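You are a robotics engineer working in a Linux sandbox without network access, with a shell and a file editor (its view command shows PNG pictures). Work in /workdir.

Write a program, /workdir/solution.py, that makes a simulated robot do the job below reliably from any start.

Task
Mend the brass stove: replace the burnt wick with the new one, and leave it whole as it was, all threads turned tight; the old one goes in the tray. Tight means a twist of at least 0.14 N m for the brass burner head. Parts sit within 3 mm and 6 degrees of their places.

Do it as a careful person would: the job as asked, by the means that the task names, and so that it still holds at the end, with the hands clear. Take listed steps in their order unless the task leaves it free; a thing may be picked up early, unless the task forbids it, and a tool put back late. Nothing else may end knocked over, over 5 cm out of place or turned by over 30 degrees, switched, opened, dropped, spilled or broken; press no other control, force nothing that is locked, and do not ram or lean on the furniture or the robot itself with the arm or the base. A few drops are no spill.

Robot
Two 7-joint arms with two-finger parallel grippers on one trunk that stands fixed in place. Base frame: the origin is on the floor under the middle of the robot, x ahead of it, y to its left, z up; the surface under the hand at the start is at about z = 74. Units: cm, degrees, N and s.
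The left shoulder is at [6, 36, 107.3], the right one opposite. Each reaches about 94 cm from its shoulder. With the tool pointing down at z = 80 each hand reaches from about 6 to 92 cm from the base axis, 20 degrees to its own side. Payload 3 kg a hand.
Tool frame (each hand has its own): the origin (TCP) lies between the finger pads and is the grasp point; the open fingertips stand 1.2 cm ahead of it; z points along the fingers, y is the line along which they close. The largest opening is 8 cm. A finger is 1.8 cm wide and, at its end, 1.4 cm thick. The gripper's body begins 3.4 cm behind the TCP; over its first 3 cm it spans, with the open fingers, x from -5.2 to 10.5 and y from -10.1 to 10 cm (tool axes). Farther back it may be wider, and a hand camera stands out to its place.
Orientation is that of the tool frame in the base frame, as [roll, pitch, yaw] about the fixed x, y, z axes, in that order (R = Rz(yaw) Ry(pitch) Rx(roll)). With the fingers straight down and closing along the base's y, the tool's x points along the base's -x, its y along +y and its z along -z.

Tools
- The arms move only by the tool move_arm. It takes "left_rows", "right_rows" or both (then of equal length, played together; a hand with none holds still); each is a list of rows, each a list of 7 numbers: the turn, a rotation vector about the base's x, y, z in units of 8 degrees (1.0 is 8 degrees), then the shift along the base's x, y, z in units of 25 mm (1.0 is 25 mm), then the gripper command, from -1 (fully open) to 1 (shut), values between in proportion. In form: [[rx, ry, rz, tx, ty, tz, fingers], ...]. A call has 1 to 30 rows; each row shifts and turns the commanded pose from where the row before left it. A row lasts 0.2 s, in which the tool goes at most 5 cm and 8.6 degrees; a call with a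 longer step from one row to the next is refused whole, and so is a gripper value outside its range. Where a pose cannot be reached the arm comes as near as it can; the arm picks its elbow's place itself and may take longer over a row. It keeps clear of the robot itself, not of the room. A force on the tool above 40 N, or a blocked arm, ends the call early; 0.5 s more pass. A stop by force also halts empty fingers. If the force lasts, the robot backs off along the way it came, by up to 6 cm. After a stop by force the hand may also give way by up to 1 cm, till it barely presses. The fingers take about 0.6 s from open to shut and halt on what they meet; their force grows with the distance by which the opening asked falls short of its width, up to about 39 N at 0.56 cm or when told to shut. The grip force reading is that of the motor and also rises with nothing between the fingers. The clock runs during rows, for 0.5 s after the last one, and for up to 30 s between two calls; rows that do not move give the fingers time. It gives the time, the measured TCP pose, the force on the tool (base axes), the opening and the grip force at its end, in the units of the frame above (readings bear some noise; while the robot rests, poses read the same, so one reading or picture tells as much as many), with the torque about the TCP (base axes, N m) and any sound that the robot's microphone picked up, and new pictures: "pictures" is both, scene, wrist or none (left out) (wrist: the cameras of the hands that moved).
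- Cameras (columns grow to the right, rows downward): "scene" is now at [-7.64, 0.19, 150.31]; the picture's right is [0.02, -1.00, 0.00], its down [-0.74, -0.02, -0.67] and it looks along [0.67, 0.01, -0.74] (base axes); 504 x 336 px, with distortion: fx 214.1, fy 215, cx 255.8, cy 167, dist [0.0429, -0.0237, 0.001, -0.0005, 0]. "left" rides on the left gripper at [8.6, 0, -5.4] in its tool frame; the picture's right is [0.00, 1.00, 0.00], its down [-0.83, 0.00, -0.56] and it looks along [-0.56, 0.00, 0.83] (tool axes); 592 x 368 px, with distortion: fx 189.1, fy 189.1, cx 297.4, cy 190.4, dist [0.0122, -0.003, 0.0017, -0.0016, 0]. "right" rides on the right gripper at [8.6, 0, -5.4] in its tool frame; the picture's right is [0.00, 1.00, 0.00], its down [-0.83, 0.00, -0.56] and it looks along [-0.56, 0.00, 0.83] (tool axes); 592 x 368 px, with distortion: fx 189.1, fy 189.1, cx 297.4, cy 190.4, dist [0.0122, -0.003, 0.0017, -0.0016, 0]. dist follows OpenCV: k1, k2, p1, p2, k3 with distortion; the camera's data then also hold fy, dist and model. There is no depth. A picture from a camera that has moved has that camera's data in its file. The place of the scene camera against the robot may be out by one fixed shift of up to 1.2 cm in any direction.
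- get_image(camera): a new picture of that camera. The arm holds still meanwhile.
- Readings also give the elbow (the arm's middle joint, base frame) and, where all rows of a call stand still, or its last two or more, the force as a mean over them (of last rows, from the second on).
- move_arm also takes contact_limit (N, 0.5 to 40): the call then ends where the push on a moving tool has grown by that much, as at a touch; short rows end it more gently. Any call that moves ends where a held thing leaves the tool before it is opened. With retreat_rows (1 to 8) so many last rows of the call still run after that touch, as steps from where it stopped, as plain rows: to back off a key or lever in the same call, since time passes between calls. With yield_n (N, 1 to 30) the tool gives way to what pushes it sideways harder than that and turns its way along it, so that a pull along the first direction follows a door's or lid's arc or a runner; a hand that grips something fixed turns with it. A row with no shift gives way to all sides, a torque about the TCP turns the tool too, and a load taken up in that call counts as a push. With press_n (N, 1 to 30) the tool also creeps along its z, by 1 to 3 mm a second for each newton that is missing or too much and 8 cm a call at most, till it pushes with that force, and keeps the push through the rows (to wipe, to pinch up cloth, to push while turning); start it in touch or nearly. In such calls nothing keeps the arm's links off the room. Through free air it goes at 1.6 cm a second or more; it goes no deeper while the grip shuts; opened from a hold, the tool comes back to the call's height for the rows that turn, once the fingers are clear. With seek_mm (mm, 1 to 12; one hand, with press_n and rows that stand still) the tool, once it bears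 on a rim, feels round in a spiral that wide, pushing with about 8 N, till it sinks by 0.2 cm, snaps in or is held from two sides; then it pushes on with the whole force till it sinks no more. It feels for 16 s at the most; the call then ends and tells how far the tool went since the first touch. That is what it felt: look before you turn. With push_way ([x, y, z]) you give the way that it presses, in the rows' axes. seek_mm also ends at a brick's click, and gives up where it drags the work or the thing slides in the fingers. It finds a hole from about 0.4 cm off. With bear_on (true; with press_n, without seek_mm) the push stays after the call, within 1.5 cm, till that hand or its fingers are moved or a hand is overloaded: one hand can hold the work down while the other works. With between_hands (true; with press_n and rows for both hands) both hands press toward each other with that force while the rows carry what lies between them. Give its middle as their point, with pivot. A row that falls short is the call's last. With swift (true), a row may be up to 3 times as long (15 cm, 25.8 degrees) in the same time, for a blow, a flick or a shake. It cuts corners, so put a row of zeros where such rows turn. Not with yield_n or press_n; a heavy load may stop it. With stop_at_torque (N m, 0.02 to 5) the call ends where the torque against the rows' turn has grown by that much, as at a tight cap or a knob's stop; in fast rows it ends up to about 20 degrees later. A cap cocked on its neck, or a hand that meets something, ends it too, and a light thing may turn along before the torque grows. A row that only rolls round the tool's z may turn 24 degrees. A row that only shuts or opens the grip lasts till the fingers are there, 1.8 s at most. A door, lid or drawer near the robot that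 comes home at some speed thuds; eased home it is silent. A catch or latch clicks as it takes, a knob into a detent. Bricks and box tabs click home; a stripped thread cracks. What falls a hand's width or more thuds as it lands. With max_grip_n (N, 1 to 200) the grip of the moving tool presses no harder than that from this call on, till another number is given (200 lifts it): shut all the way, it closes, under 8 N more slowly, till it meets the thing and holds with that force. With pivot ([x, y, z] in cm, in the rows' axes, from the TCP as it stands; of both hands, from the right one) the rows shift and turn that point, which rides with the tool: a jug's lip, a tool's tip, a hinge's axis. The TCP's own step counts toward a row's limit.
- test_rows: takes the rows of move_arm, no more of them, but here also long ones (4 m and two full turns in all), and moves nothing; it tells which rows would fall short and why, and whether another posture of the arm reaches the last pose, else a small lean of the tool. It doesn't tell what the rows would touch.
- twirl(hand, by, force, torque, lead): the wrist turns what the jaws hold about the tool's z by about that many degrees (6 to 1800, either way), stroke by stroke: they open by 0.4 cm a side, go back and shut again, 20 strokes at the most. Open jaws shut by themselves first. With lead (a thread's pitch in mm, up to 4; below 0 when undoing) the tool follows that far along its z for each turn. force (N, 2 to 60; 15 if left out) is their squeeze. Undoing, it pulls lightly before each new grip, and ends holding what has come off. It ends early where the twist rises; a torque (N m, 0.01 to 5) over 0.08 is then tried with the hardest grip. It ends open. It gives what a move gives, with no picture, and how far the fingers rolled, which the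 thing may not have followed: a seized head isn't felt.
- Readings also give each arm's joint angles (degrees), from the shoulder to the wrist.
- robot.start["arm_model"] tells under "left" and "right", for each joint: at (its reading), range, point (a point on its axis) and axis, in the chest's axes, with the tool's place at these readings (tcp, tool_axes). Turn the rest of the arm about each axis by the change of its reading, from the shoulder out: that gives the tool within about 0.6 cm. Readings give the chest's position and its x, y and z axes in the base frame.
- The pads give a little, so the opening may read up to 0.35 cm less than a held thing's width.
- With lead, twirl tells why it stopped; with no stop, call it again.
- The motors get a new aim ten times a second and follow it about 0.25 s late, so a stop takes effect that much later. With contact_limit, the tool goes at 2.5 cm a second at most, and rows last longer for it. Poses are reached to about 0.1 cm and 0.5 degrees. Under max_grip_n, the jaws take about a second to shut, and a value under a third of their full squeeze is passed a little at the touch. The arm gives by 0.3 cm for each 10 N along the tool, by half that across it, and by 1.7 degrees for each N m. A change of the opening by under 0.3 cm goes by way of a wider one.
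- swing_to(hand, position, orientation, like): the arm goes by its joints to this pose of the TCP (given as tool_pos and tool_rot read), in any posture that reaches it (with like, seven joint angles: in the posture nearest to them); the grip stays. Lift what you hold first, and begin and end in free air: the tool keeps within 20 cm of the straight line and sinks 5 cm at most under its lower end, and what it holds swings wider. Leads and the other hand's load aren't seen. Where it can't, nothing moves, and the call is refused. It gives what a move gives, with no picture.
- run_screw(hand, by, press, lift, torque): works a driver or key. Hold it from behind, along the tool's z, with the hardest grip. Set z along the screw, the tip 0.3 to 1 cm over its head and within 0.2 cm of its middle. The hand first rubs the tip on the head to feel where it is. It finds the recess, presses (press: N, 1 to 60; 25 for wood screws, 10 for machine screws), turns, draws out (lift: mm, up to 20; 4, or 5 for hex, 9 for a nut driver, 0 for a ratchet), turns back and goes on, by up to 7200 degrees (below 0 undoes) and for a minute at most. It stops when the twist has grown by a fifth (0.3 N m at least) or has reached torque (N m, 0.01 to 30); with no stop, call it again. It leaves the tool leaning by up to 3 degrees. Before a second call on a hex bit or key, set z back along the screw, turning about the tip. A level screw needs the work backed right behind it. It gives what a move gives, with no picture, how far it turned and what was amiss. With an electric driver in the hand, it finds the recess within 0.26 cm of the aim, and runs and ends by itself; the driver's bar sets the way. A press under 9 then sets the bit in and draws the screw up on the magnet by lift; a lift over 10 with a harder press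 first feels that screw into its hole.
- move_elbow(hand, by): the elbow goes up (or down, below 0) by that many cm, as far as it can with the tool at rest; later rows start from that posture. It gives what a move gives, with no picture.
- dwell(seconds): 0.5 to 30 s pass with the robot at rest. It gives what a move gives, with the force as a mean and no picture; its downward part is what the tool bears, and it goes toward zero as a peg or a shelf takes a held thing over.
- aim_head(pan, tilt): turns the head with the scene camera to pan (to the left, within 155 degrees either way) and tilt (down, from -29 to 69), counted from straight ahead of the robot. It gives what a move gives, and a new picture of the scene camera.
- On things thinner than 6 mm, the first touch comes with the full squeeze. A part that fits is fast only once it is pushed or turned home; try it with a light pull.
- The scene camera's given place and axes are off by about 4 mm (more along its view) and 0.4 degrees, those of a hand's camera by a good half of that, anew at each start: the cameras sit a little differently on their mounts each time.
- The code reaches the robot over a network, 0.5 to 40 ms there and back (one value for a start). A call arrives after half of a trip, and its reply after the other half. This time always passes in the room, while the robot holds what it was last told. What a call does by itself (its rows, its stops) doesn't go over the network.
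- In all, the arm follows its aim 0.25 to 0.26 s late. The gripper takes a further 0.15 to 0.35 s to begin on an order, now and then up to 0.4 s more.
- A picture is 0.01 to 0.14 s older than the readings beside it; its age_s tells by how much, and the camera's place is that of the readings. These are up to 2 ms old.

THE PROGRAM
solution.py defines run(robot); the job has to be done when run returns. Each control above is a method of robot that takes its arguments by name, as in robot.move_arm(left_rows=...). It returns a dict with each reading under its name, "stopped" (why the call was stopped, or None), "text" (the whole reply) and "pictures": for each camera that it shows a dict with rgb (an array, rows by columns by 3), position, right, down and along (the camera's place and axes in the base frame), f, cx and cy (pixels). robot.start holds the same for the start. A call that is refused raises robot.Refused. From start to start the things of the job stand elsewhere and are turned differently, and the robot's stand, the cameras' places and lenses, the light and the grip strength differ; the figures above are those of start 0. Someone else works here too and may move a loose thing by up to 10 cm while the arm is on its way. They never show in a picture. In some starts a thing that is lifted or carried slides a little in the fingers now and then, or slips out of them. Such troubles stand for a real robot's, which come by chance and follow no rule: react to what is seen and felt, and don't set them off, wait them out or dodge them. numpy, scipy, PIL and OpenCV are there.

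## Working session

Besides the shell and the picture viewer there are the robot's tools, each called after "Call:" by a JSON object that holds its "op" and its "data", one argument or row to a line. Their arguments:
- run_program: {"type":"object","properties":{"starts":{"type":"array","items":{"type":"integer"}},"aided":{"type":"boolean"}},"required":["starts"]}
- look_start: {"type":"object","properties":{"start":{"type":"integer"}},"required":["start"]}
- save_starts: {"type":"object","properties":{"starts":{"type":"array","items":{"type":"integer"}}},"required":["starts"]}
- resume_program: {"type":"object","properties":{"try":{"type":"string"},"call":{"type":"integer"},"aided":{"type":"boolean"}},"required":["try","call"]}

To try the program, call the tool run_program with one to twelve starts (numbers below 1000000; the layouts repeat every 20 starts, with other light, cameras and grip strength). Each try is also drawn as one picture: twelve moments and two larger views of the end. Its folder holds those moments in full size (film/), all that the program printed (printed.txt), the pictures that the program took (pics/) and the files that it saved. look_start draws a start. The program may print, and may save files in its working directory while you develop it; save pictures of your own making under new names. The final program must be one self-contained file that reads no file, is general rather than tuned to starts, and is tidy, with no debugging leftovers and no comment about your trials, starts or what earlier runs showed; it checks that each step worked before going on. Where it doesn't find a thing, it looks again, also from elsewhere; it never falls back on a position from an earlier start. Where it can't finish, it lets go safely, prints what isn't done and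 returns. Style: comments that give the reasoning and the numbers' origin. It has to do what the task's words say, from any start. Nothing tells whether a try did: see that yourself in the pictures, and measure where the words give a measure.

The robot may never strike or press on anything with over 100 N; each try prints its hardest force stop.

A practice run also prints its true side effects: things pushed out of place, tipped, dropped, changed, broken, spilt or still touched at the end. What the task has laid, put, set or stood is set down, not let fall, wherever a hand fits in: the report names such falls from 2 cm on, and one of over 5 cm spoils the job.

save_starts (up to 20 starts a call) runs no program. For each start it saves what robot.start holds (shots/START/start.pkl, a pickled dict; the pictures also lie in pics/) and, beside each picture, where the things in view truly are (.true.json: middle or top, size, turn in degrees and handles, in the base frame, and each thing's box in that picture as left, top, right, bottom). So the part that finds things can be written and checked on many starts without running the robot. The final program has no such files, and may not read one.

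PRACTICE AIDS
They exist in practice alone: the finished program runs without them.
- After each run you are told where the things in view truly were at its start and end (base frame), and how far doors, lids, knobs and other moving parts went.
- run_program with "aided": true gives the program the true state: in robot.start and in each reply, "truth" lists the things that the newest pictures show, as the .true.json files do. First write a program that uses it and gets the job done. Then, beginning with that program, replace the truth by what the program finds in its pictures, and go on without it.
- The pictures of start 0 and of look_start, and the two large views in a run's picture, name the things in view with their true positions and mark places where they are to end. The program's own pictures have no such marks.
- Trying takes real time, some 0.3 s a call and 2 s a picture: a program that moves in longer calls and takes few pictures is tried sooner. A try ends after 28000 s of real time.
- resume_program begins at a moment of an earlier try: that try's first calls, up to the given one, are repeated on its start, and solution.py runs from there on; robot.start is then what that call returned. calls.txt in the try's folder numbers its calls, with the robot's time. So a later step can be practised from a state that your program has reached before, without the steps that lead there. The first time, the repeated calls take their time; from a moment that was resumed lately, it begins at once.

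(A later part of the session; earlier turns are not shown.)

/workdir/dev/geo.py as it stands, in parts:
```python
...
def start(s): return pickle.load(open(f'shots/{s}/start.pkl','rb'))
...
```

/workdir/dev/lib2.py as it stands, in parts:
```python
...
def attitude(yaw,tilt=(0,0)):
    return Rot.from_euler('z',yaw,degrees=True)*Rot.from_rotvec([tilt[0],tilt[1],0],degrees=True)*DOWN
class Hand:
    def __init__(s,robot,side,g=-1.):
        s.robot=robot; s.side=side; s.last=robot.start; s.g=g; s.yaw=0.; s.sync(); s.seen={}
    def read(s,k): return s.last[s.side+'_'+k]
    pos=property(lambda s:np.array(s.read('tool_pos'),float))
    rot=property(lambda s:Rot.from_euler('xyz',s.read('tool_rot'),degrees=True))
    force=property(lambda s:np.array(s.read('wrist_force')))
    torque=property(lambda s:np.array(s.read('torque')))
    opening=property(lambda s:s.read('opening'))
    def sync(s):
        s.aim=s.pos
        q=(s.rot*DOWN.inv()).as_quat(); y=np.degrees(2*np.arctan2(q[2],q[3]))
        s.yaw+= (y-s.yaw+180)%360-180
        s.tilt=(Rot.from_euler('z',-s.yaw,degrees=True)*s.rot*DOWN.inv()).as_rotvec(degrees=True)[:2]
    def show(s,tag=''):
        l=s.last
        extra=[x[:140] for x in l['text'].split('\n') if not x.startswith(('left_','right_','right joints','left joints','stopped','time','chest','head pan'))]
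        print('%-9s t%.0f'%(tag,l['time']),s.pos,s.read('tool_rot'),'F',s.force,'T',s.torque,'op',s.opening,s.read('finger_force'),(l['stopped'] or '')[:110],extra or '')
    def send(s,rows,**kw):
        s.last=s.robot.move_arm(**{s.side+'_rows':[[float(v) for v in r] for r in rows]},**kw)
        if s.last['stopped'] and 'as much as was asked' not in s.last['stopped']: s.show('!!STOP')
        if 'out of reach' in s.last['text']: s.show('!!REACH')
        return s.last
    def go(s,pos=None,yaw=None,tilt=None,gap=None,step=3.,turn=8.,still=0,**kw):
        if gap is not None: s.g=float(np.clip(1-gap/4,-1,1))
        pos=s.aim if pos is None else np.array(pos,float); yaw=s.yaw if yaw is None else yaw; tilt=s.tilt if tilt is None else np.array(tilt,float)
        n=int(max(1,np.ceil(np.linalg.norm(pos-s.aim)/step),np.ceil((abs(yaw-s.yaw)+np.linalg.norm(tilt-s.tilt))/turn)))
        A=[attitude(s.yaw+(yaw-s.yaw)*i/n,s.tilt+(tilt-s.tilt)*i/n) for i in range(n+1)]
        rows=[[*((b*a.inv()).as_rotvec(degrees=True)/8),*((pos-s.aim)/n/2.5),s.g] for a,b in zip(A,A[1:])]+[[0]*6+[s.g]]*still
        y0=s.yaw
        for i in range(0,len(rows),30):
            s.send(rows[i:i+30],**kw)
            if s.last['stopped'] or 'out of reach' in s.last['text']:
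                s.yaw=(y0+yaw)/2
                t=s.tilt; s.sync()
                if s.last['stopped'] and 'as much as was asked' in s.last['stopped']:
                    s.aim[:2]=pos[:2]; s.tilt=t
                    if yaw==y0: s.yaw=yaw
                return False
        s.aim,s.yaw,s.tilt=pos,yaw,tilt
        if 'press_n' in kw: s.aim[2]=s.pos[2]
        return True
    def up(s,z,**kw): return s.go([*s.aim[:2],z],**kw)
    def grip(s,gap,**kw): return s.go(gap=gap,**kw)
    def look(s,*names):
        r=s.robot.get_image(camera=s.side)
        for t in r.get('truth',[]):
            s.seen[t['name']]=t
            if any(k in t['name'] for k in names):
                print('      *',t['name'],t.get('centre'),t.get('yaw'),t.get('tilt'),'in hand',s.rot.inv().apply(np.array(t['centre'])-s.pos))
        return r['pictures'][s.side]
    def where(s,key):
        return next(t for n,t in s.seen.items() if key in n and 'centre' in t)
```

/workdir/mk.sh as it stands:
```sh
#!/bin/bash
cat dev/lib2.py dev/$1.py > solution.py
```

Call:
{"op": "run_program", "data": {
  "starts": [1,2,3,4,5,6,7,8],
  "aided": true
}}

```text
start 1: the program ran to its end; ended at 169 s after 152 calls; force stops 0; side effects: none; picture: runs/008_start1/film.png
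truly, at the start (base frame, cm): new wick middle [49.0, -32.3, 75.3], turned -60.0 degrees; drilled outer cap middle [55.5, -12.0, 87.9], turned -90.0 degrees; three legged pot rest middle [55.6, -12.0, 84.6], turned -90.0 degrees; brass burner head middle [55.5, -12.0, 86.2], turned -90.0 degrees; burnt wick middle [55.5, -12.0, 82.6], turned -90.0 degrees; scrap tray top [50.2, 16.7, 74.4], turned -110.0 degrees; red lead middle [73.4, 11.0, 74.3]; tray middle [50.2, 16.7, 75.3], turned -110.0 degrees; grey lead middle [73.4, 25.0, 74.2]; brass stove tank middle [54.7, -12.0, 80.1], turned -90.0 degrees; red plug middle [85.2, 8.0, 74.6], turned -90.0 degrees; red plug middle [85.2, 14.0, 74.6], turned -90.0 degrees; grey plug middle [85.1, 22.0, 74.5], turned -90.0 degrees; brass stove project board middle [54.5, -14.0, 75.0], turned -90.0 degrees; grey plug middle [85.1, 28.0, 74.5], turned -90.0 degrees
truly, at the end (base frame, cm): new wick middle [43.2, -37.6, 74.6], turned -69.0 degrees; drilled outer cap middle [55.6, -12.0, 87.9], turned -90.0 degrees; three legged pot rest middle [55.6, -12.0, 84.6], turned -90.0 degrees; brass burner head middle [55.5, -12.0, 86.2], turned -90.0 degrees; burnt wick middle [55.5, -12.0, 82.6], turned -90.0 degrees; scrap tray top [50.2, 16.7, 74.4], turned -110.0 degrees; brass stove tank middle [54.8, -12.0, 80.1], turned -90.0 degrees; brass stove project board middle [54.5, -14.0, 75.0], turned -90.0 degrees; red lead middle [73.4, 11.0, 74.3]; tray middle [50.2, 16.7, 75.3], turned -110.0 degrees; red plug middle [85.2, 8.0, 74.6], turned -90.0 degrees; brass stove leaflet middle [90.6, -33.7, 87.3], turned -71.0 degrees; red plug middle [85.2, 14.0, 74.6], turned -90.0 degrees
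!!MOVED early red plug [85.2, 14.0, 74.6] [85.2, 8.0, 74.6]
grip rest (array([ 2.12, -0.02,  6.34]), 0, -90.0) 0.47 35.1 23.8
put rest dz 0.05
    [55.4, -60.3, 81.0] 0
grip outer (array([-0.2 , -0.01,  0.47]), 0, -90.0) 3.68 35.2 47.0
put outer dz 0.00
    [63.3, -41.9, 75.4] 0
grip inner (array([-0.07, -0.05,  0.63]), 0, -90.0) 2.17 34.3 68.0
put inner dz -0.10
    [56.6, -43.1, 75.1] 0
grip new wick (array([ 0.12, -0.06,  1.19]), 31, -69.0) 3.71 13.8 91.5
put new wick dz -0.12
    [43.2, -37.6, 74.6] 0
grip inner (array([-0.21,  0.03,  0.86]), 0, -90.0) 2.18 34.8 111.9
put inner dz 1.43
    [55.5, -12.0, 87.5] 0
grip outer (array([-0.25,  0.01,  0.3 ]), 0, -90.0) 3.65 34.5 131.5
put outer dz 0.36
    [55.6, -12.0, 87.9] 0
grip rest (array([1.96, 0.06, 6.36]), 0, -90.0) 0.5 34.5 153.0
put rest dz 0.01
    [55.6, -12.0, 84.6] 0

start 2: the program ran to its end; ended at 177 s after 152 calls; force stops 0; side effects: none; picture: runs/008_start2/film.png
truly, at the start (base frame, cm): new wick middle [62.3, -18.6, 75.8], turned -56.0 degrees; drilled outer cap middle [65.5, -2.0, 87.9], turned -90.0 degrees; three legged pot rest middle [65.6, -2.0, 84.6], turned -90.0 degrees; brass burner head middle [65.5, -2.0, 86.2], turned -90.0 degrees; burnt wick middle [65.5, -2.0, 82.6], turned -90.0 degrees; scrap tray top [64.7, 21.0, 74.4], turned -100.0 degrees; tray middle [64.7, 21.0, 75.3], turned -100.0 degrees; brass stove tank middle [64.7, -2.0, 80.1], turned -90.0 degrees; brass stove project board middle [64.5, -4.0, 75.0], turned -90.0 degrees; red lead middle [83.4, 21.0, 74.3]; grey lead middle [83.4, 35.0, 74.2]
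truly, at the end (base frame, cm): new wick middle [53.5, -28.1, 74.6], turned -56.0 degrees; drilled outer cap middle [65.4, -2.0, 87.9], turned -90.0 degrees; three legged pot rest middle [65.5, -1.9, 84.6], turned -90.0 degrees; brass burner head middle [65.5, -1.9, 86.2], turned -90.0 degrees; burnt wick middle [65.5, -2.0, 82.6], turned -90.0 degrees; scrap tray top [64.7, 21.0, 74.4], turned -100.0 degrees; brass stove tank middle [64.7, -1.9, 80.1], turned -90.0 degrees; brass stove project board middle [64.5, -4.0, 75.0], turned -90.0 degrees; tray middle [64.7, 21.0, 75.3], turned -100.0 degrees; red lead middle [83.4, 21.0, 74.3]; red plug middle [95.2, 18.0, 74.6], turned -90.0 degrees; red plug middle [95.2, 24.0, 74.6], turned -90.0 degrees
grip rest (array([ 2.11, -0.05,  6.33]), 0, -90.0) 0.47 32.8 25.9
put rest dz 0.02
    [65.7, -50.1, 81.0] 0
grip outer (array([-0.25,  0.01,  0.5 ]), 1, -90.0) 3.66 32.7 49.6
put outer dz 0.00
    [73.4, -32.0, 75.4] 0
grip inner (array([-0.07, -0.  ,  0.63]), 0, -90.0) 2.18 32.5 71.3
put inner dz -0.01
    [66.4, -33.0, 75.1] 0
grip new wick (array([ 0.14, -0.03,  1.24]), 0, -56.0) 3.7 12.7 94.6
put new wick dz -0.06
    [53.5, -28.1, 74.6] 0
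grip inner (array([-0.26, -0.01,  0.89]), 0, -90.0) 2.18 32.9 116.2
put inner dz -0.01
    [65.5, -1.9, 87.5] 0
grip outer (array([-0.08, -0.  ,  0.51]), 0, -90.0) 3.7 33.1 138.5
put outer dz 0.38
    [65.4, -2.0, 87.9] 0
grip rest (array([ 2.06, -0.  ,  6.47]), 0, -90.0) 0.46 33.5 160.6
put rest dz 0.03
    [65.5, -1.9, 84.6] 0

start 3: the program ran to its end; ended at 77 s after 69 calls; force stops 1, the hardest at 40 N; side effects: none; picture: runs/008_start3/film.png
truly, at the start (base frame, cm): new wick middle [66.4, -18.1, 75.8], turned -151.0 degrees; drilled outer cap middle [65.5, -7.0, 87.9], turned -90.0 degrees; three legged pot rest middle [65.6, -7.0, 84.6], turned -90.0 degrees; brass burner head middle [65.5, -7.0, 86.2], turned -90.0 degrees; burnt wick middle [65.5, -7.0, 82.6], turned -90.0 degrees; scrap tray top [64.1, 20.1, 74.4], turned -107.0 degrees; brass stove tank middle [64.7, -7.0, 80.1], turned -90.0 degrees; brass stove project board middle [64.5, -9.0, 75.0], turned -90.0 degrees; tray middle [64.1, 20.1, 75.3], turned -107.0 degrees
truly, at the end (base frame, cm): new wick middle [66.4, -18.1, 75.8], turned -151.0 degrees; small inner cap middle [63.1, -39.2, 75.1], turned -69.0 degrees; drilled outer cap middle [73.5, -37.2, 75.4], turned -90.0 degrees; three legged pot rest middle [65.4, -55.0, 81.0], turned -90.0 degrees; brass burner head middle [65.5, -7.0, 86.2], turned -90.0 degrees; burnt wick middle [65.5, -7.0, 82.6], turned -90.0 degrees; scrap tray top [64.1, 20.1, 74.4], turned -107.0 degrees; brass stove project board middle [64.5, -9.0, 75.0], turned -90.0 degrees; brass stove tank middle [64.7, -7.0, 80.1], turned -90.0 degrees; brass stove leaflet middle [100.9, -39.3, 87.3], turned -110.0 degrees
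grip rest (array([ 2.13, -0.02,  6.37]), 0, -90.0) 0.52 22.0 23.5
put rest dz 0.02
    [65.4, -54.9, 81.0] 0
grip outer (array([-0.18,  0.03,  0.65]), 0, -90.0) 3.68 22.5 46.2
put outer dz -0.03
    [73.5, -37.2, 75.4] 0
grip inner (array([-0.04, -0.01,  1.04]), 0, -90.0) 2.17 21.9 67.4
!!STOP    t75 [ 66.39 -37.95  82.89] [-180.0, 0.0, 179.9] F [ 0.   0.1 -0.2] T [ 0.01 -0.03  0.02] op 0.0 17.3 stopped in row 7 (right hand): the force on the tool passed its limit at 40 N (the readings are from after the ['heard: thud', 'stops so far: 1, the hardest at 40 N']
!!SLIDE inner lowered t 74.7 (array([-0.07, -0.03,  1.04]), 0, -74.0) -> (array([ 3.29, -1.26,  7.79]), 90, -69.0) op 0.0 at [ 66.39 -37.95  82.89]
      * small inner cap [63.1, -39.2, 75.1] -69.0 90 in hand [ 3.29 -1.26  7.79]
FAIL inner

start 4: the program ran to its end; ended at 170 s after 152 calls; force stops 0; side effects: none; picture: runs/008_start4/film.png
truly, at the start (base frame, cm): new wick middle [47.0, -32.5, 75.2], turned 13.0 degrees; drilled outer cap middle [55.5, -12.0, 87.9], turned -90.0 degrees; three legged pot rest middle [55.6, -12.0, 84.6], turned -90.0 degrees; brass burner head middle [55.5, -12.0, 86.2], turned -90.0 degrees; burnt wick middle [55.5, -12.0, 82.6], turned -90.0 degrees; scrap tray top [51.3, 14.4, 74.4], turned -66.0 degrees; brass stove tank middle [54.7, -12.0, 80.1], turned -90.0 degrees; tray middle [51.3, 14.4, 75.3], turned -66.0 degrees; red lead middle [73.4, 11.0, 74.3]; grey lead middle [73.4, 25.0, 74.2]; brass stove leaflet middle [86.2, -40.7, 87.3], turned -99.0 degrees; brass stove project board middle [54.5, -14.0, 75.0], turned -90.0 degrees; red plug middle [85.2, 14.0, 74.6], turned -90.0 degrees; grey plug middle [85.1, 22.0, 74.5],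 turned -90.0 degrees; red plug middle [85.2, 8.0, 74.6], turned -90.0 degrees; yellow lead middle [73.3, 39.0, 74.3]
truly, at the end (base frame, cm): new wick middle [43.6, -37.6, 74.6], turned 14.0 degrees; drilled outer cap middle [55.5, -12.1, 87.9], turned -90.0 degrees; three legged pot rest middle [55.5, -12.0, 84.6], turned -90.0 degrees; brass burner head middle [55.5, -12.0, 86.2], turned -90.0 degrees; burnt wick middle [55.5, -12.0, 82.6], turned -90.0 degrees; scrap tray top [51.3, 14.4, 74.4], turned -66.0 degrees; brass stove tank middle [54.7, -12.0, 80.1], turned -90.0 degrees; brass stove project board middle [54.5, -14.0, 75.0], turned -90.0 degrees; tray middle [51.3, 14.4, 75.3], turned -66.0 degrees; red lead middle [73.4, 11.0, 74.3]; red plug middle [85.2, 8.0, 74.6], turned -90.0 degrees; brass stove leaflet middle [86.2, -40.7, 87.3], turned -99.0 degrees; red plug middle [85.2, 14.0, 74.6], turned -90.0 degrees
grip rest (array([ 2.16, -0.02,  6.29]), 0, -90.0) 0.48 33.2 22.7
put rest dz -0.02
    [55.5, -59.9, 81.0] 0
grip outer (array([-0.03, -0.03,  0.48]), 0, -90.0) 3.67 33.4 45.6
put outer dz -0.00
    [63.5, -42.0, 75.4] 0
grip inner (array([-0.05, -0.06,  0.89]), 0, -90.0) 2.14 34.0 68.7
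put inner dz -0.05
    [56.6, -43.0, 75.1] 0
grip new wick (array([ 0.1 , -0.01,  1.41]), 23, 13.0) 3.65 12.9 91.5
put new wick dz -0.24
    [43.6, -37.6, 74.6] 0
grip inner (array([-0.15,  0.05,  0.95]), 0, -90.0) 2.18 33.9 112.0
put inner dz 0.02
    [55.5, -11.9, 87.5] 0
grip outer (array([-0.07,  0.01,  0.54]), 0, -90.0) 3.68 33.7 133.1
put outer dz -0.04
    [55.5, -12.0, 87.9] 0
grip rest (array([ 2.03, -0.05,  6.46]), 0, -90.0) 0.48 33.9 154.4
put rest dz 0.07
    [55.5, -12.0, 84.6] 0

start 5: the program ran to its end; ended at 114 s after 103 calls; force stops 0; side effects: none; picture: runs/008_start5/film.png
truly, at the start (base frame, cm): new wick middle [68.2, -42.3, 74.6], turned -85.0 degrees; drilled outer cap middle [70.5, -17.0, 87.9], turned -90.0 degrees; three legged pot rest middle [70.6, -17.0, 84.6], turned -90.0 degrees; brass burner head middle [70.5, -17.0, 86.2], turned -90.0 degrees; burnt wick middle [70.5, -17.0, 82.6], turned -90.0 degrees; scrap tray top [63.3, 10.4, 74.4], turned -73.0 degrees; brass stove tank middle [69.7, -17.0, 80.1], turned -90.0 degrees; brass stove project board middle [69.5, -19.0, 75.0], turned -90.0 degrees
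truly, at the end (base frame, cm): new wick middle [58.5, -42.9, 74.6], turned -84.0 degrees; small inner cap middle [71.9, -28.0, 76.3], turned -91.0 degrees; drilled outer cap middle [76.5, -34.1, 76.6], turned -90.0 degrees; three legged pot rest middle [70.6, -65.1, 81.0], turned -90.0 degrees; brass burner head middle [70.5, -17.0, 86.2], turned -90.0 degrees; burnt wick middle [70.5, -17.0, 82.6], turned -90.0 degrees; scrap tray top [63.3, 10.4, 74.4], turned -73.0 degrees; brass stove project board middle [69.5, -19.0, 75.0], turned -90.0 degrees; brass stove tank middle [69.7, -17.0, 80.1], turned -90.0 degrees; brass stove leaflet middle [106.8, -36.8, 87.3], turned -76.0 degrees; red lead middle [88.4, 6.0, 74.3]
grip rest (array([2.11, 0.03, 6.44]), 0, -90.0) 0.49 26.0 23.8
put rest dz -0.02
    [70.6, -65.1, 81.0] 0
grip outer (array([-0.05, -0.05,  0.55]), 1, -90.0) 3.69 26.4 47.1
put outer dz -0.03
    [76.5, -34.1, 76.6] 0
grip inner (array([-0.1 ,  0.05,  0.78]), 0, -90.0) 2.18 26.6 66.7
put inner dz 0.04
    [70.5, -34.0, 76.3] 0
grip new wick (array([0.07, 0.02, 1.17]), 0, -84.0) 3.7 15.0 88.5
put new wick dz 0.04
    [58.5, -42.9, 74.6] 0
grip inner (array([-1.5 ,  5.93,  0.85]), 0, -91.0) 0.01 18.8 109.4
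!!SLIDE inner first t 111.0 (array([-1.5 ,  5.93,  0.85]), 0, -91.0) -> (array([-1.48,  6.  ,  3.35]), 0, -91.0) op 0.01 at [ 70.42 -34.    79.64]
      * small inner cap [71.9, -28.0, 76.3] -91.0 0 in hand [-1.48  6.    3.35]
FAIL inner

start 6: the program ran to its end; ended at 173 s after 152 calls; force stops 0; side effects: none; picture: runs/008_start6/film.png
truly, at the start (base frame, cm): new wick middle [51.2, -14.9, 75.8], turned -81.0 degrees; drilled outer cap middle [60.5, -2.0, 87.9], turned -90.0 degrees; three legged pot rest middle [60.6, -2.0, 84.6], turned -90.0 degrees; brass burner head middle [60.5, -2.0, 86.2], turned -90.0 degrees; burnt wick middle [60.5, -2.0, 82.6], turned -90.0 degrees; scrap tray top [58.5, 22.1, 74.4], turned -75.0 degrees; tray middle [58.5, 22.1, 75.3], turned -75.0 degrees; brass stove tank middle [59.7, -2.0, 80.1], turned -90.0 degrees; brass stove project board middle [59.5, -4.0, 75.0], turned -90.0 degrees; red lead middle [78.4, 21.0, 74.3]; grey lead middle [78.4, 35.0, 74.2]; brass stove leaflet middle [89.7, -13.3, 87.3], turned -90.0 degrees
truly, at the end (base frame, cm): new wick middle [48.4, -27.8, 74.6], turned -79.0 degrees; drilled outer cap middle [60.5, -1.8, 87.9], turned -90.0 degrees; three legged pot rest middle [60.6, -1.8, 84.6], turned -90.0 degrees; brass burner head middle [60.5, -1.8, 86.2], turned -90.0 degrees; burnt wick middle [60.5, -1.7, 82.6], turned -90.0 degrees; scrap tray top [58.5, 22.1, 74.4], turned -75.0 degrees; brass stove tank middle [59.8, -1.8, 80.1], turned -90.0 degrees; brass stove project board middle [59.5, -4.0, 75.0], turned -90.0 degrees; brass stove leaflet middle [89.7, -13.3, 87.3], turned -90.0 degrees; tray middle [58.5, 22.1, 75.3], turned -75.0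 degrees; red lead middle [78.4, 21.0, 74.3]; red plug middle [90.2, 18.0, 74.6], turned -90.0 degrees; red plug middle [90.2, 24.0, 74.6], turned -90.0 degrees
grip rest (array([2.01, 0.04, 6.3 ]), 0, -90.0) 0.49 39.1 23.4
put rest dz -0.03
    [60.6, -50.2, 81.0] 0
grip outer (array([-0.11, -0.02,  0.54]), 0, -90.0) 3.69 39.3 46.3
put outer dz 0.00
    [68.5, -32.1, 75.4] 0
grip inner (array([-0.1 , -0.02,  0.77]), 1, -90.0) 2.19 39.4 67.5
put inner dz 0.00
    [61.3, -33.0, 75.1] 0
grip new wick (array([-0.  ,  0.05,  1.26]), 0, -80.0) 3.67 14.4 90.9
put new wick dz -0.03
    [48.4, -27.8, 74.6] 0
grip inner (array([0.01, 0.  , 0.88]), 0, -90.0) 2.19 38.8 114.0
put inner dz -0.01
    [60.5, -1.8, 87.5] 0
grip outer (array([0.15, 0.03, 0.51]), 0, -90.0) 3.67 38.9 135.4
put outer dz 0.01
    [60.4, -1.8, 87.9] 0
grip rest (array([ 2.27, -0.04,  6.31]), 0, -90.0) 0.49 38.9 157.1
put rest dz 0.05
    [60.6, -1.8, 84.6] 0

start 7: the program ran to its end; ended at 133 s after 127 calls; force stops 0; side effects: none; picture: runs/008_start7/film.png
truly, at the start (base frame, cm): new wick middle [43.6, -23.6, 74.6], turned 24.0 degrees; drilled outer cap middle [50.5, 3.0, 87.9], turned -90.0 degrees; three legged pot rest middle [50.6, 3.0, 84.6], turned -90.0 degrees; brass burner head middle [50.5, 3.0, 86.2], turned -90.0 degrees; burnt wick middle [50.5, 3.0, 82.6], turned -90.0 degrees; scrap tray top [44.5, 27.0, 74.4], turned -91.0 degrees; tray middle [44.5, 27.0, 75.3], turned -91.0 degrees; red lead middle [68.4, 26.0, 74.3]; grey lead middle [68.4, 40.0, 74.2]; brass stove tank middle [49.7, 3.0, 80.1], turned -90.0 degrees; brass stove leaflet middle [82.7, -24.1, 87.3], turned -103.0 degrees; brass stove project board middle [49.5, 1.0, 75.0],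 turned -90.0 degrees; red plug middle [80.2, 29.0, 74.6], turned -90.0 degrees
truly, at the end (base frame, cm): new wick middle [38.2, -23.2, 74.6], turned 22.0 degrees; small inner cap middle [50.6, 3.0, 87.5], turned -90.0 degrees; drilled outer cap middle [56.3, -4.0, 76.6], turned 150.0 degrees; three legged pot rest middle [50.4, -44.9, 81.0], turned -90.0 degrees; brass burner head middle [50.5, 3.0, 86.2], turned -90.0 degrees; burnt wick middle [50.5, 3.0, 82.6], turned -90.0 degrees; scrap tray top [44.5, 27.0, 74.4], turned -91.0 degrees; brass stove tank middle [49.7, 3.0, 80.1], turned -90.0 degrees; brass stove project board middle [49.5, 1.0, 75.0], turned -90.0 degrees; tray middle [44.5, 27.0, 75.3], turned -91.0 degrees; red lead middle [68.4, 26.0, 74.3]; red plug middle [80.2, 23.0, 74.6], turned -90.0 degrees; brass stove leaflet middle [82.7, -24.1, 87.3], turned -103.0 degrees
!!MOVED early red plug [80.2, 29.0, 74.6] [80.2, 23.0, 74.6]
grip rest (array([ 2.18, -0.01,  6.49]), 0, -90.0) 0.5 35.0 22.4
put rest dz 0.02
    [50.4, -44.9, 81.0] 0
grip outer (array([-0.04,  0.02,  0.59]), 0, -90.0) 3.65 35.2 45.4
put outer dz 0.00
    [56.6, -13.9, 76.6] 0
grip inner (array([-0.08, -0.03,  0.94]), 0, -90.0) 2.17 35.4 64.3
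put inner dz 0.01
    [50.7, -14.0, 76.3] 0
grip new wick (array([0.07, 0.05, 1.07]), 0, 23.0) 3.67 13.2 85.7
put new wick dz -0.04
    [38.2, -23.2, 74.6] 0
grip inner (array([ 0.15, -0.  ,  0.86]), 0, -90.0) 2.17 35.2 105.9
put inner dz 0.08
    [50.6, 3.0, 87.5] 0
grip outer (array([ 0.03, -0.01,  0.46]), 0, -90.0) 3.68 35.1 124.9
!!STOP    t130 [50.52  2.62 96.89] [-179.7, -0.1, -180.0] F [-0.1 -0.3  0.3] T [ 0.03 -0.01 -0.03] op 0.0 25.9 stopped in row 6 (right hand): the held thing left the tool; the commanded pose is now the measured one ['heard: thud']
!!SLIDE outer carried t 130.2 (array([ 0.06, -0.03,  0.52]), 0, -90.0) -> (array([-5.82, -6.51, 20.31]), 180, 150.0) op 0.0 at [50.52  2.62 96.89]
      * drilled outer cap [56.3, -4.0, 76.6] 150.0 180 in hand [-5.82 -6.51 20.31]
FAIL outer

start 8: the program ran to its end; ended at 54 s after 49 calls; force stops 0; side effects: none; picture: runs/008_start8/film.png
truly, at the start (base frame, cm): new wick middle [46.3, -27.0, 74.6], turned -125.0 degrees; drilled outer cap middle [60.5, -12.0, 87.9], turned -90.0 degrees; three legged pot rest middle [60.6, -12.0, 84.6], turned -90.0 degrees; brass burner head middle [60.5, -12.0, 86.2], turned -90.0 degrees; burnt wick middle [60.5, -12.0, 82.6], turned -90.0 degrees; scrap tray top [58.4, 16.0, 74.4], turned -120.0 degrees; tray middle [58.4, 16.0, 75.3], turned -120.0 degrees; brass stove tank middle [59.7, -12.0, 80.1], turned -90.0 degrees; red lead middle [78.4, 11.0, 74.3]; brass stove project board middle [59.5, -14.0, 75.0], turned -90.0 degrees; grey lead middle [78.4, 25.0, 74.2]
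truly, at the end (base frame, cm): new wick middle [46.3, -27.0, 74.6], turned -125.0 degrees; small inner cap middle [60.5, -12.0, 87.5], turned -90.0 degrees; drilled outer cap middle [68.8, -43.6, 75.4], turned -90.0 degrees; three legged pot rest middle [60.6, -59.9, 81.0], turned -90.0 degrees; brass burner head middle [60.5, -12.0, 86.2], turned -90.0 degrees; burnt wick middle [60.5, -12.0, 82.6], turned -90.0 degrees; scrap tray top [58.4, 16.0, 74.4], turned -120.0 degrees; brass stove leaflet middle [94.6, -34.7, 87.3], turned -92.0 degrees; brass stove tank middle [59.7, -12.0, 80.1], turned -90.0 degrees; brass stove project board middle [59.5, -14.0, 75.0], turned -90.0 degrees
grip rest (array([2.09, 0.04, 6.19]), 0, -90.0) 0.47 42.6 22.6
put rest dz -0.00
    [60.6, -59.9, 81.0] 0
grip outer (array([0.  , 0.03, 0.45]), 0, -90.0) 3.69 42.2 45.3
!!SLIDE outer carried t 50.7 (array([0.02, 0.04, 0.5 ]), 0, -90.0) -> (array([-0.38, -1.45, 17.01]), 1, -90.0) op 2.67 at [ 68.45 -42.05  97.01]
!!STOP    t52 [ 68.5  -41.96  94.39] [-180.0, -0.3, -180.0] F [0.1 0.1 1.7] T [0.01 0.   0.  ] op 0.0 32.7 stopped in row 1 (right hand): the held thing left the tool; the commanded pose is now the measured one 
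!!SLIDE outer lowered t 51.8 (array([-0.38, -1.45, 17.01]), 1, -90.0) -> (array([-0.4 , -1.64, 18.99]), 0, -90.0) op 0.0 at [ 68.5  -41.96  94.39]
      * drilled outer cap [68.8, -43.6, 75.4] -90.0 0 in hand [-0.4  -1.64 18.99]
FAIL outer
```

```bash
cd /workdir; for d in $(ls -d runs/* | tail -8); do echo $d; grep -E '!!|FAIL|\*|dz -?([1-9]|0\.[3-9])' $d/printed.txt | sed 's/array//g' | cut -c1-290; done
```

```text
runs/008_start1
!!MOVED early red plug [85.2, 14.0, 74.6] [85.2, 8.0, 74.6]
put inner dz 1.43
put outer dz 0.36
runs/008_start2
put outer dz 0.38
runs/008_start3
!!STOP    t75 [ 66.39 -37.95  82.89] [-180.0, 0.0, 179.9] F [ 0.   0.1 -0.2] T [ 0.01 -0.03  0.02] op 0.0 17.3 stopped in row 7 (right hand): the force on the tool passed its limit at 40 N (the readings are from after the ['heard: thud', 'stops so far: 1, the hardest at 40 N']
!!SLIDE inner lowered t 74.7 (([-0.07, -0.03,  1.04]), 0, -74.0) -> (([ 3.29, -1.26,  7.79]), 90, -69.0) op 0.0 at [ 66.39 -37.95  82.89]
      * small inner cap [63.1, -39.2, 75.1] -69.0 90 in hand [ 3.29 -1.26  7.79]
FAIL inner
runs/008_start4
runs/008_start5
!!SLIDE inner first t 111.0 (([-1.5 ,  5.93,  0.85]), 0, -91.0) -> (([-1.48,  6.  ,  3.35]), 0, -91.0) op 0.01 at [ 70.42 -34.    79.64]
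      * small inner cap [71.9, -28.0, 76.3] -91.0 0 in hand [-1.48  6.    3.35]
FAIL inner
runs/008_start6
runs/008_start7
!!MOVED early red plug [80.2, 29.0, 74.6] [80.2, 23.0, 74.6]
!!STOP    t130 [50.52  2.62 96.89] [-179.7, -0.1, -180.0] F [-0.1 -0.3  0.3] T [ 0.03 -0.01 -0.03] op 0.0 25.9 stopped in row 6 (right hand): the held thing left the tool; the commanded pose is now the measured one ['heard: thud']
!!SLIDE outer carried t 130.2 (([ 0.06, -0.03,  0.52]), 0, -90.0) -> (([-5.82, -6.51, 20.31]), 180, 150.0) op 0.0 at [50.52  2.62 96.89]
      * drilled outer cap [56.3, -4.0, 76.6] 150.0 180 in hand [-5.82 -6.51 20.31]
FAIL outer
runs/008_start8
!!SLIDE outer carried t 50.7 (([0.02, 0.04, 0.5 ]), 0, -90.0) -> (([-0.38, -1.45, 17.01]), 1, -90.0) op 2.67 at [ 68.45 -42.05  97.01]
!!STOP    t52 [ 68.5  -41.96  94.39] [-180.0, -0.3, -180.0] F [0.1 0.1 1.7] T [0.01 0.   0.  ] op 0.0 32.7 stopped in row 1 (right hand): the held thing left the tool; the commanded pose is now the measured one 
!!SLIDE outer lowered t 51.8 (([-0.38, -1.45, 17.01]), 1, -90.0) -> (([-0.4 , -1.64, 18.99]), 0, -90.0) op 0.0 at [ 68.5  -41.96  94.39]
      * drilled outer cap [68.8, -43.6, 75.4] -90.0 0 in hand [-0.4  -1.64 18.99]
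FAIL outer
```

```bash
cd /workdir; cat > dev/eng0.py <<'E'
import numpy as np, cv2, json
from scipy.spatial.transform import Rotation as Rot
np.set_printoptions(precision=3, suppress=True, linewidth=200)
def rot(v): return cv2.Rodrigues(np.radians(np.asarray(v,float)))[0]
def load(f):
    c=json.load(open(f[:-4]+'.json')); c['rgb']=cv2.imread(f)[...,::-1].copy(); return c
class View:
    def __init__(s,p,mount=None):
        u,_,v=np.linalg.svd(np.array([p['right'],p['down'],p['along']],float)); s.R0=u@v; s.C0=np.array(p['position'],float)
        s.p=p; s.img=p['rgb'].astype(np.float32); s.mount(np.zeros(6) if mount is None else mount)
    def mount(s,m): s.R=rot(m[3:])@s.R0; s.C=s.C0+m[:3]@s.R0
    def project(s,P):
        q=(P-s.C)@s.R.T; x,y=q[...,0]/q[...,2],q[...,1]/q[...,2]; c=s.p
        k1,k2,p1,p2,k3=c['dist']; r=x*x+y*y; g=1+k1*r+k2*r*r+k3*r**3
        return np.stack([c['f']*(x*g+2*p1*x*y+p2*(r+2*x*x))+c['cx'],c['fy']*(y*g+p1*(r+2*y*y)+2*p2*x*y)+c['cy']],-1)
    def rays(s,uv):
        c=s.p; K=np.array([[c['f'],0,c['cx']],[0,c['fy'],c['cy']],[0,0,1.]])
        xy=cv2.undistortPoints(np.asarray(uv,float).reshape(-1,1,2),K,np.array(c['dist'],float))[:,0]
        d=np.c_[xy,np.ones(len(xy))]@s.R; return d/np.linalg.norm(d,axis=1)[:,None]
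    def plane(s,uv,n,p0):
        d=s.rays(uv); return s.C+d*((np.array(p0)-s.C)@n/(d@n))[:,None]
    def sample(s,uv):
        uv=uv.astype(np.float32); return cv2.remap(s.img,uv[...,0],uv[...,1],cv2.INTER_CUBIC,borderMode=cv2.BORDER_REPLICATE)
def rectify(v,o,ex,ey,xr,yr,sc):
    X,Y=np.meshgrid(np.arange(xr[0],xr[1],1/sc),np.arange(yr[1],yr[0],-1/sc))
    im=v.sample(v.project(np.array(o)+X[...,None]*np.array(ex)+Y[...,None]*np.array(ey)))
    im=(255*(np.clip(im,0,255)/255)**0.7).astype(np.uint8)[...,::-1].copy()
    for x in range(int(np.ceil(xr[0])),int(xr[1])+1):
        for y in range(int(np.ceil(yr[0])),int(yr[1])+1):
            cv2.circle(im,(int(round((x-xr[0])*sc)),int(round((yr[1]-y)*sc))),1,(255,255,0),-1)
        cv2.putText(im,str(x),(int((x-xr[0])*sc)-5,12),0,0.4,(255,0,255),1)
    for y in range(int(np.ceil(yr[0])),int(yr[1])+1): cv2.putText(im,str(y),(0,int((yr[1]-y)*sc)+4),0,0.4,(255,0,255),1)
    return im
E
python3 - <<'E'
import sys; sys.path.insert(0,'dev')
from eng0 import *
import glob
D=Rot.from_euler('y',180,degrees=True)
import pickle
for s in range(5):
    d=pickle.load(open(f'shots/{s}/start.pkl','rb'))
    for h in('left','right'):
        v=View(d['pictures'][h]); R=Rot.from_euler('xyz',d[h+'_tool_rot'],degrees=True)
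        print(s,h,R.inv().apply(v.C-d[h+'_tool_pos']),R.inv().apply(v.R[2]),R.inv().apply(v.R[0]),v.p['f'],v.p['cx'],v.p['cy'],v.p['rgb'].shape)
a=rectify(View(load('runs/002_start0/pics/015_right.png')),[60.5,-12,75.2],[1,0,0],[0,0,1],(-10,8),(-1,18),38)
b=rectify(View(load('runs/006_start0/pics/106_left.png')),[60.4,-12.1,75.2],[-1,0,0],[0,0,1],(-4,4),(4,23),38)
c=rectify(View(load('runs/003_start0/pics/032_right.png')),[60.5,-12,75.2],[0,-1,0],[0,0,1],(-4,4),(-1,18),38)
cv2.imwrite('view/a.png',np.hstack([a,b,c]))
E
```

```text
0 left [ 8.59 -0.04 -5.42] [-0.562  0.     0.827] [-0.     1.    -0.001] 189.1 297.4 190.4 (368, 592, 3)
0 right [ 8.57  0.09 -5.57] [-0.562 -0.     0.827] [-0.  1. -0.] 189.1 297.4 190.4 (368, 592, 3)
1 left [ 8.51 -0.03 -5.46] [-0.562  0.001  0.827] [ 0.001  1.    -0.001] 189.1 297.4 190.4 (368, 592, 3)
1 right [ 8.65 -0.02 -5.59] [-0.561  0.001  0.828] [ 0.001  1.    -0.001] 189.1 297.4 190.4 (368, 592, 3)
2 left [ 8.54  0.03 -5.44] [-0.562 -0.     0.827] [0.001 1.    0.001] 189.1 297.4 190.4 (368, 592, 3)
2 right [ 8.5  -0.07 -5.57] [-0.561 -0.     0.828] [0.001 1.    0.001] 189.1 297.4 190.4 (368, 592, 3)
3 left [ 8.54  0.04 -5.45] [-0.563 -0.001  0.826] [-0.     1.     0.001] 189.1 297.4 190.4 (368, 592, 3)
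3 right [ 8.55 -0.03 -5.53] [-0.563 -0.001  0.826] [-0.     1.     0.001] 189.1 297.4 190.4 (368, 592, 3)
4 left [ 8.55  0.05 -5.43] [-0.562 -0.001  0.827] [0.    1.    0.001] 189.1 297.4 190.4 (368, 592, 3)
4 right [ 8.59 -0.04 -5.55] [-0.562 -0.001  0.827] [-0.     1.     0.001] 189.1 297.4 190.4 (368, 592, 3)
```

View /workdir/view/a.png

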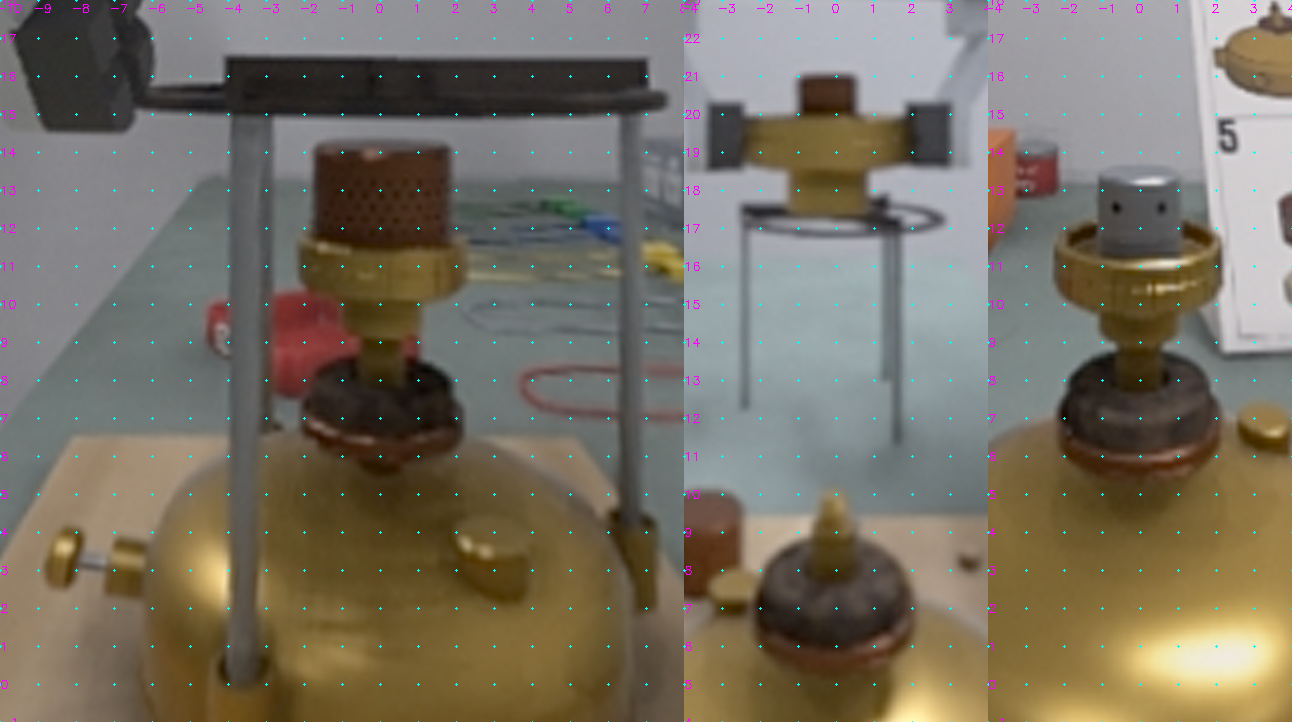

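```bash
cd /workdir; python3 - <<'E'
s=open('dev/lib2.py').read()
s=s.replace("""        if 'press_n' in kw: s.aim[2]=s.pos[2]
""","""        if 'press_n' in kw: s.aim[2]=s.pos[2]-0.03*kw['press_n']
""")
s=s.replace("""    def look(s,*names):
        r=s.robot.get_image(camera=s.side)
""","""    def look(s,*names,tag='',cam=None):
        cam=cam or s.side
        r=s.robot.get_image(camera=cam)
        p=dict(r['pictures'][cam]); p['png']=cv2.imencode('.png',p.pop('rgb'))[1]
        LOG.append(dict(tag=tag,cam=cam,side=s.side,pic=p,truth=r.get('truth'),pos=s.pos,rot=s.rot.as_matrix(),opening=s.opening,time=s.last['time'],keys=list(r.keys()) if not LOG else None))
""").replace("return r['pictures'][s.side]","return r['pictures'][cam]")
s=s.replace("class Hand:","LOG=[]\ndef dump(): pickle.dump(LOG,open('log.pkl','wb'))\nclass Hand:")
open('dev/lib2.py','w').write(s)
E
cat > dev/a3.py <<'E'
class Fail(Exception): pass
def rz(a,v): return Rot.from_euler('z',a,degrees=True).apply(v)
def aimcam(H,target,yaw,lean,dist):
    A=attitude(yaw,(0,-lean))
    p=np.array(target)-A.apply(np.array([8.6,0,-5.4])+dist*np.array([-0.5619,0,0.8272]))
    H.go(p,yaw,(0,-lean))
def pick(H,key,z,gap,yaw=0,off=(0,0,0),force=200,over=None):
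    for k in range(3):
        c=np.array(H.where(key)['centre'])+off
        H.go([*c[:2],over or z+4.5],yaw,(0,0),gap=gap); H.look(tag='over '+key)
        if np.linalg.norm(np.array(H.where(key)['centre'])+off-c)<0.5: break
        print('!!MOVED',key); H.up(100)
    H.up(z,contact_limit=5); H.grip(0,max_grip_n=force); H.look(tag='grip '+key)
    return H.opening>0.2
def drop(H,S,gap,rng,zc,key):
    a=np.radians(rng.uniform(-130,-50)); u=np.array([np.cos(a),np.sin(a)]); r=rng.uniform(2.5,6.5)
    H.up(zc,step=1); H.look(tag='held '+key)
    rows=[]; n=12
    for i in range(n):
        rows.append([0,0,0,*(u*1.0/2.5),0,1 if i+3.5<r else 1-gap/4])
    if r<3.5: H.grip(gap,still=0) if False else None
    H.send(rows); H.show('drop %.1f'%r); H.sync(); H.grip(8); H.robot.dwell(seconds=1.5); H.up(100); H.look(key,tag='after drop '+key)
def job(robot):
    R=Hand(robot,'right'); L=Hand(robot,'left')
    rng=np.random.default_rng(int(abs(R.pos.sum()*100)))
    for t in robot.start['truth']: R.seen[t['name']]=t
    L.seen=R.seen
    L.go([45,45,115],0,(0,0))
    R.go([45,-45,115],0,(0,0))
    robot.aim_head(pan=0,tilt=50); R.look(cam='scene',tag='scene')
    S=np.array(R.where('burner')['centre'][:2])
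    R.go([*S,108]); R.look(tag='first')
    for yaw,lean in ((0,0),(80,0),(160,0),(160,-30),(80,-30),(0,-30)):
        aimcam(R,[*S,88],yaw,lean,19); R.look(tag='cal')
    aimcam(R,[*S,88],0,25,22); R.look(tag='cal')
    R.go([*S,100],0,(0,0))
    pick(R,'rest',90.9,1.8,off=(2.15,0,0))
    R.up(90.9+4.6,step=1); R.look(tag='held rest')
    R.go([S[0]+2.15-3.6,S[1]-13.5,R.aim[2]],step=2); R.look(tag='held rest')
    R.up(90.9+1); R.go([S[0]+2,S[1]-42,R.aim[2]]); R.look(tag='held rest'); R.up(88.3); R.up(87,step=0.25,contact_limit=3); R.show('rest down'); R.grip(2); R.up(95); R.look('rest',tag='parked rest')
    R.up(97)
    R.go([*S,97])
    if pick(R,'outer',88.4,5.2): drop(R,S,5.5,rng,91.2,'outer')
    if pick(R,'inner',88.35,3.6): drop(R,S,4,rng,90.4,'inner')
    pick(R,'burner',86.5,5.6,yaw=0); S=R.aim[:2].copy()
    R.go(still=3,press_n=18); R.go(yaw=40,turn=4,press_n=18)
    for k in range(7):
        R.go(yaw=150,turn=22,press_n=6); R.show('undo')
        if k==6: break
        R.grip(5.6); R.sync(); R.go([*S,86.6],tilt=(0,0)); R.go(yaw=-40,turn=23); R.grip(0)
    R.go(still=1); R.go(R.aim+[0,0,0.2]); R.sync(); R.show('free'); R.up(88,step=0.3); R.look('burner','tank',tag='held burner'); R.go(yaw=0,turn=23)
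    drop(R,S,6.5,rng,88.3,'burner')
    R.go([*S,92]); R.look(tag='stem')
    R.go(yaw=90,turn=23); R.look(tag='stem');  R.go(yaw=0,turn=23)
    if pick(R,'burnt',83.8,5.2,force=15): drop(R,S,5.5,rng,87.4,'burnt')
    R.go([*S,92]); R.look(tag='bare')
    R.go(yaw=90,turn=23); R.look(tag='bare'); R.go(yaw=0,turn=23)
    aimcam(R,[*S,82],0,25,18); R.look(tag='bare')
    for d,yaw in (([0,-15],0),([0,-15],90),([0,-15],160)):
        R.up(100); aimcam(R,[*(S+d),75],yaw,-20,32); R.look(tag='survey')
    R.look('cap','burn','wick',tag='scene2',cam='scene')
    for key in ('outer','inner','burner','burnt','new wick'):
        c=np.array(R.where(key)['centre'])
        if c[2]<73 or np.linalg.norm(c[:2]-S)>30: continue
        for yaw in (140,60,-20):
            R.go([*c[:2],max(c[2]+8,90 if np.linalg.norm(c[:2]-S)<17 or c[1]<S[1]-24 else 0)],yaw,(0,0),turn=8); R.look(tag='near '+key)
        R.up(96)
    R.go(yaw=0)
    if pick(R,'rest',87.3,1.8,off=(2.15,0,0),over=93):
        R.up(95.5,step=1); R.go([S[0]+2.15-3.6,S[1]-13.5,95.5]); R.look(tag='held rest')
        f=rng.uniform(0,1.1); R.go(R.aim+min(f,1)*np.array([3.6,13.5,0]),step=2); R.grip(3); R.show('dropped rest %.2f'%f); robot.dwell(seconds=2); R.sync(); R.up(108); R.grip(8)
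        for d,yaw in (([0,-10],0),([0,-10],90),([0,-10],160)):
            aimcam(R,[*(S+d),80],yaw,-20,32); R.look('rest',tag='survey rest')
def run(robot):
    try: job(robot)
    finally: dump()
E
./mk.sh a3
```

```text
(no output)
```

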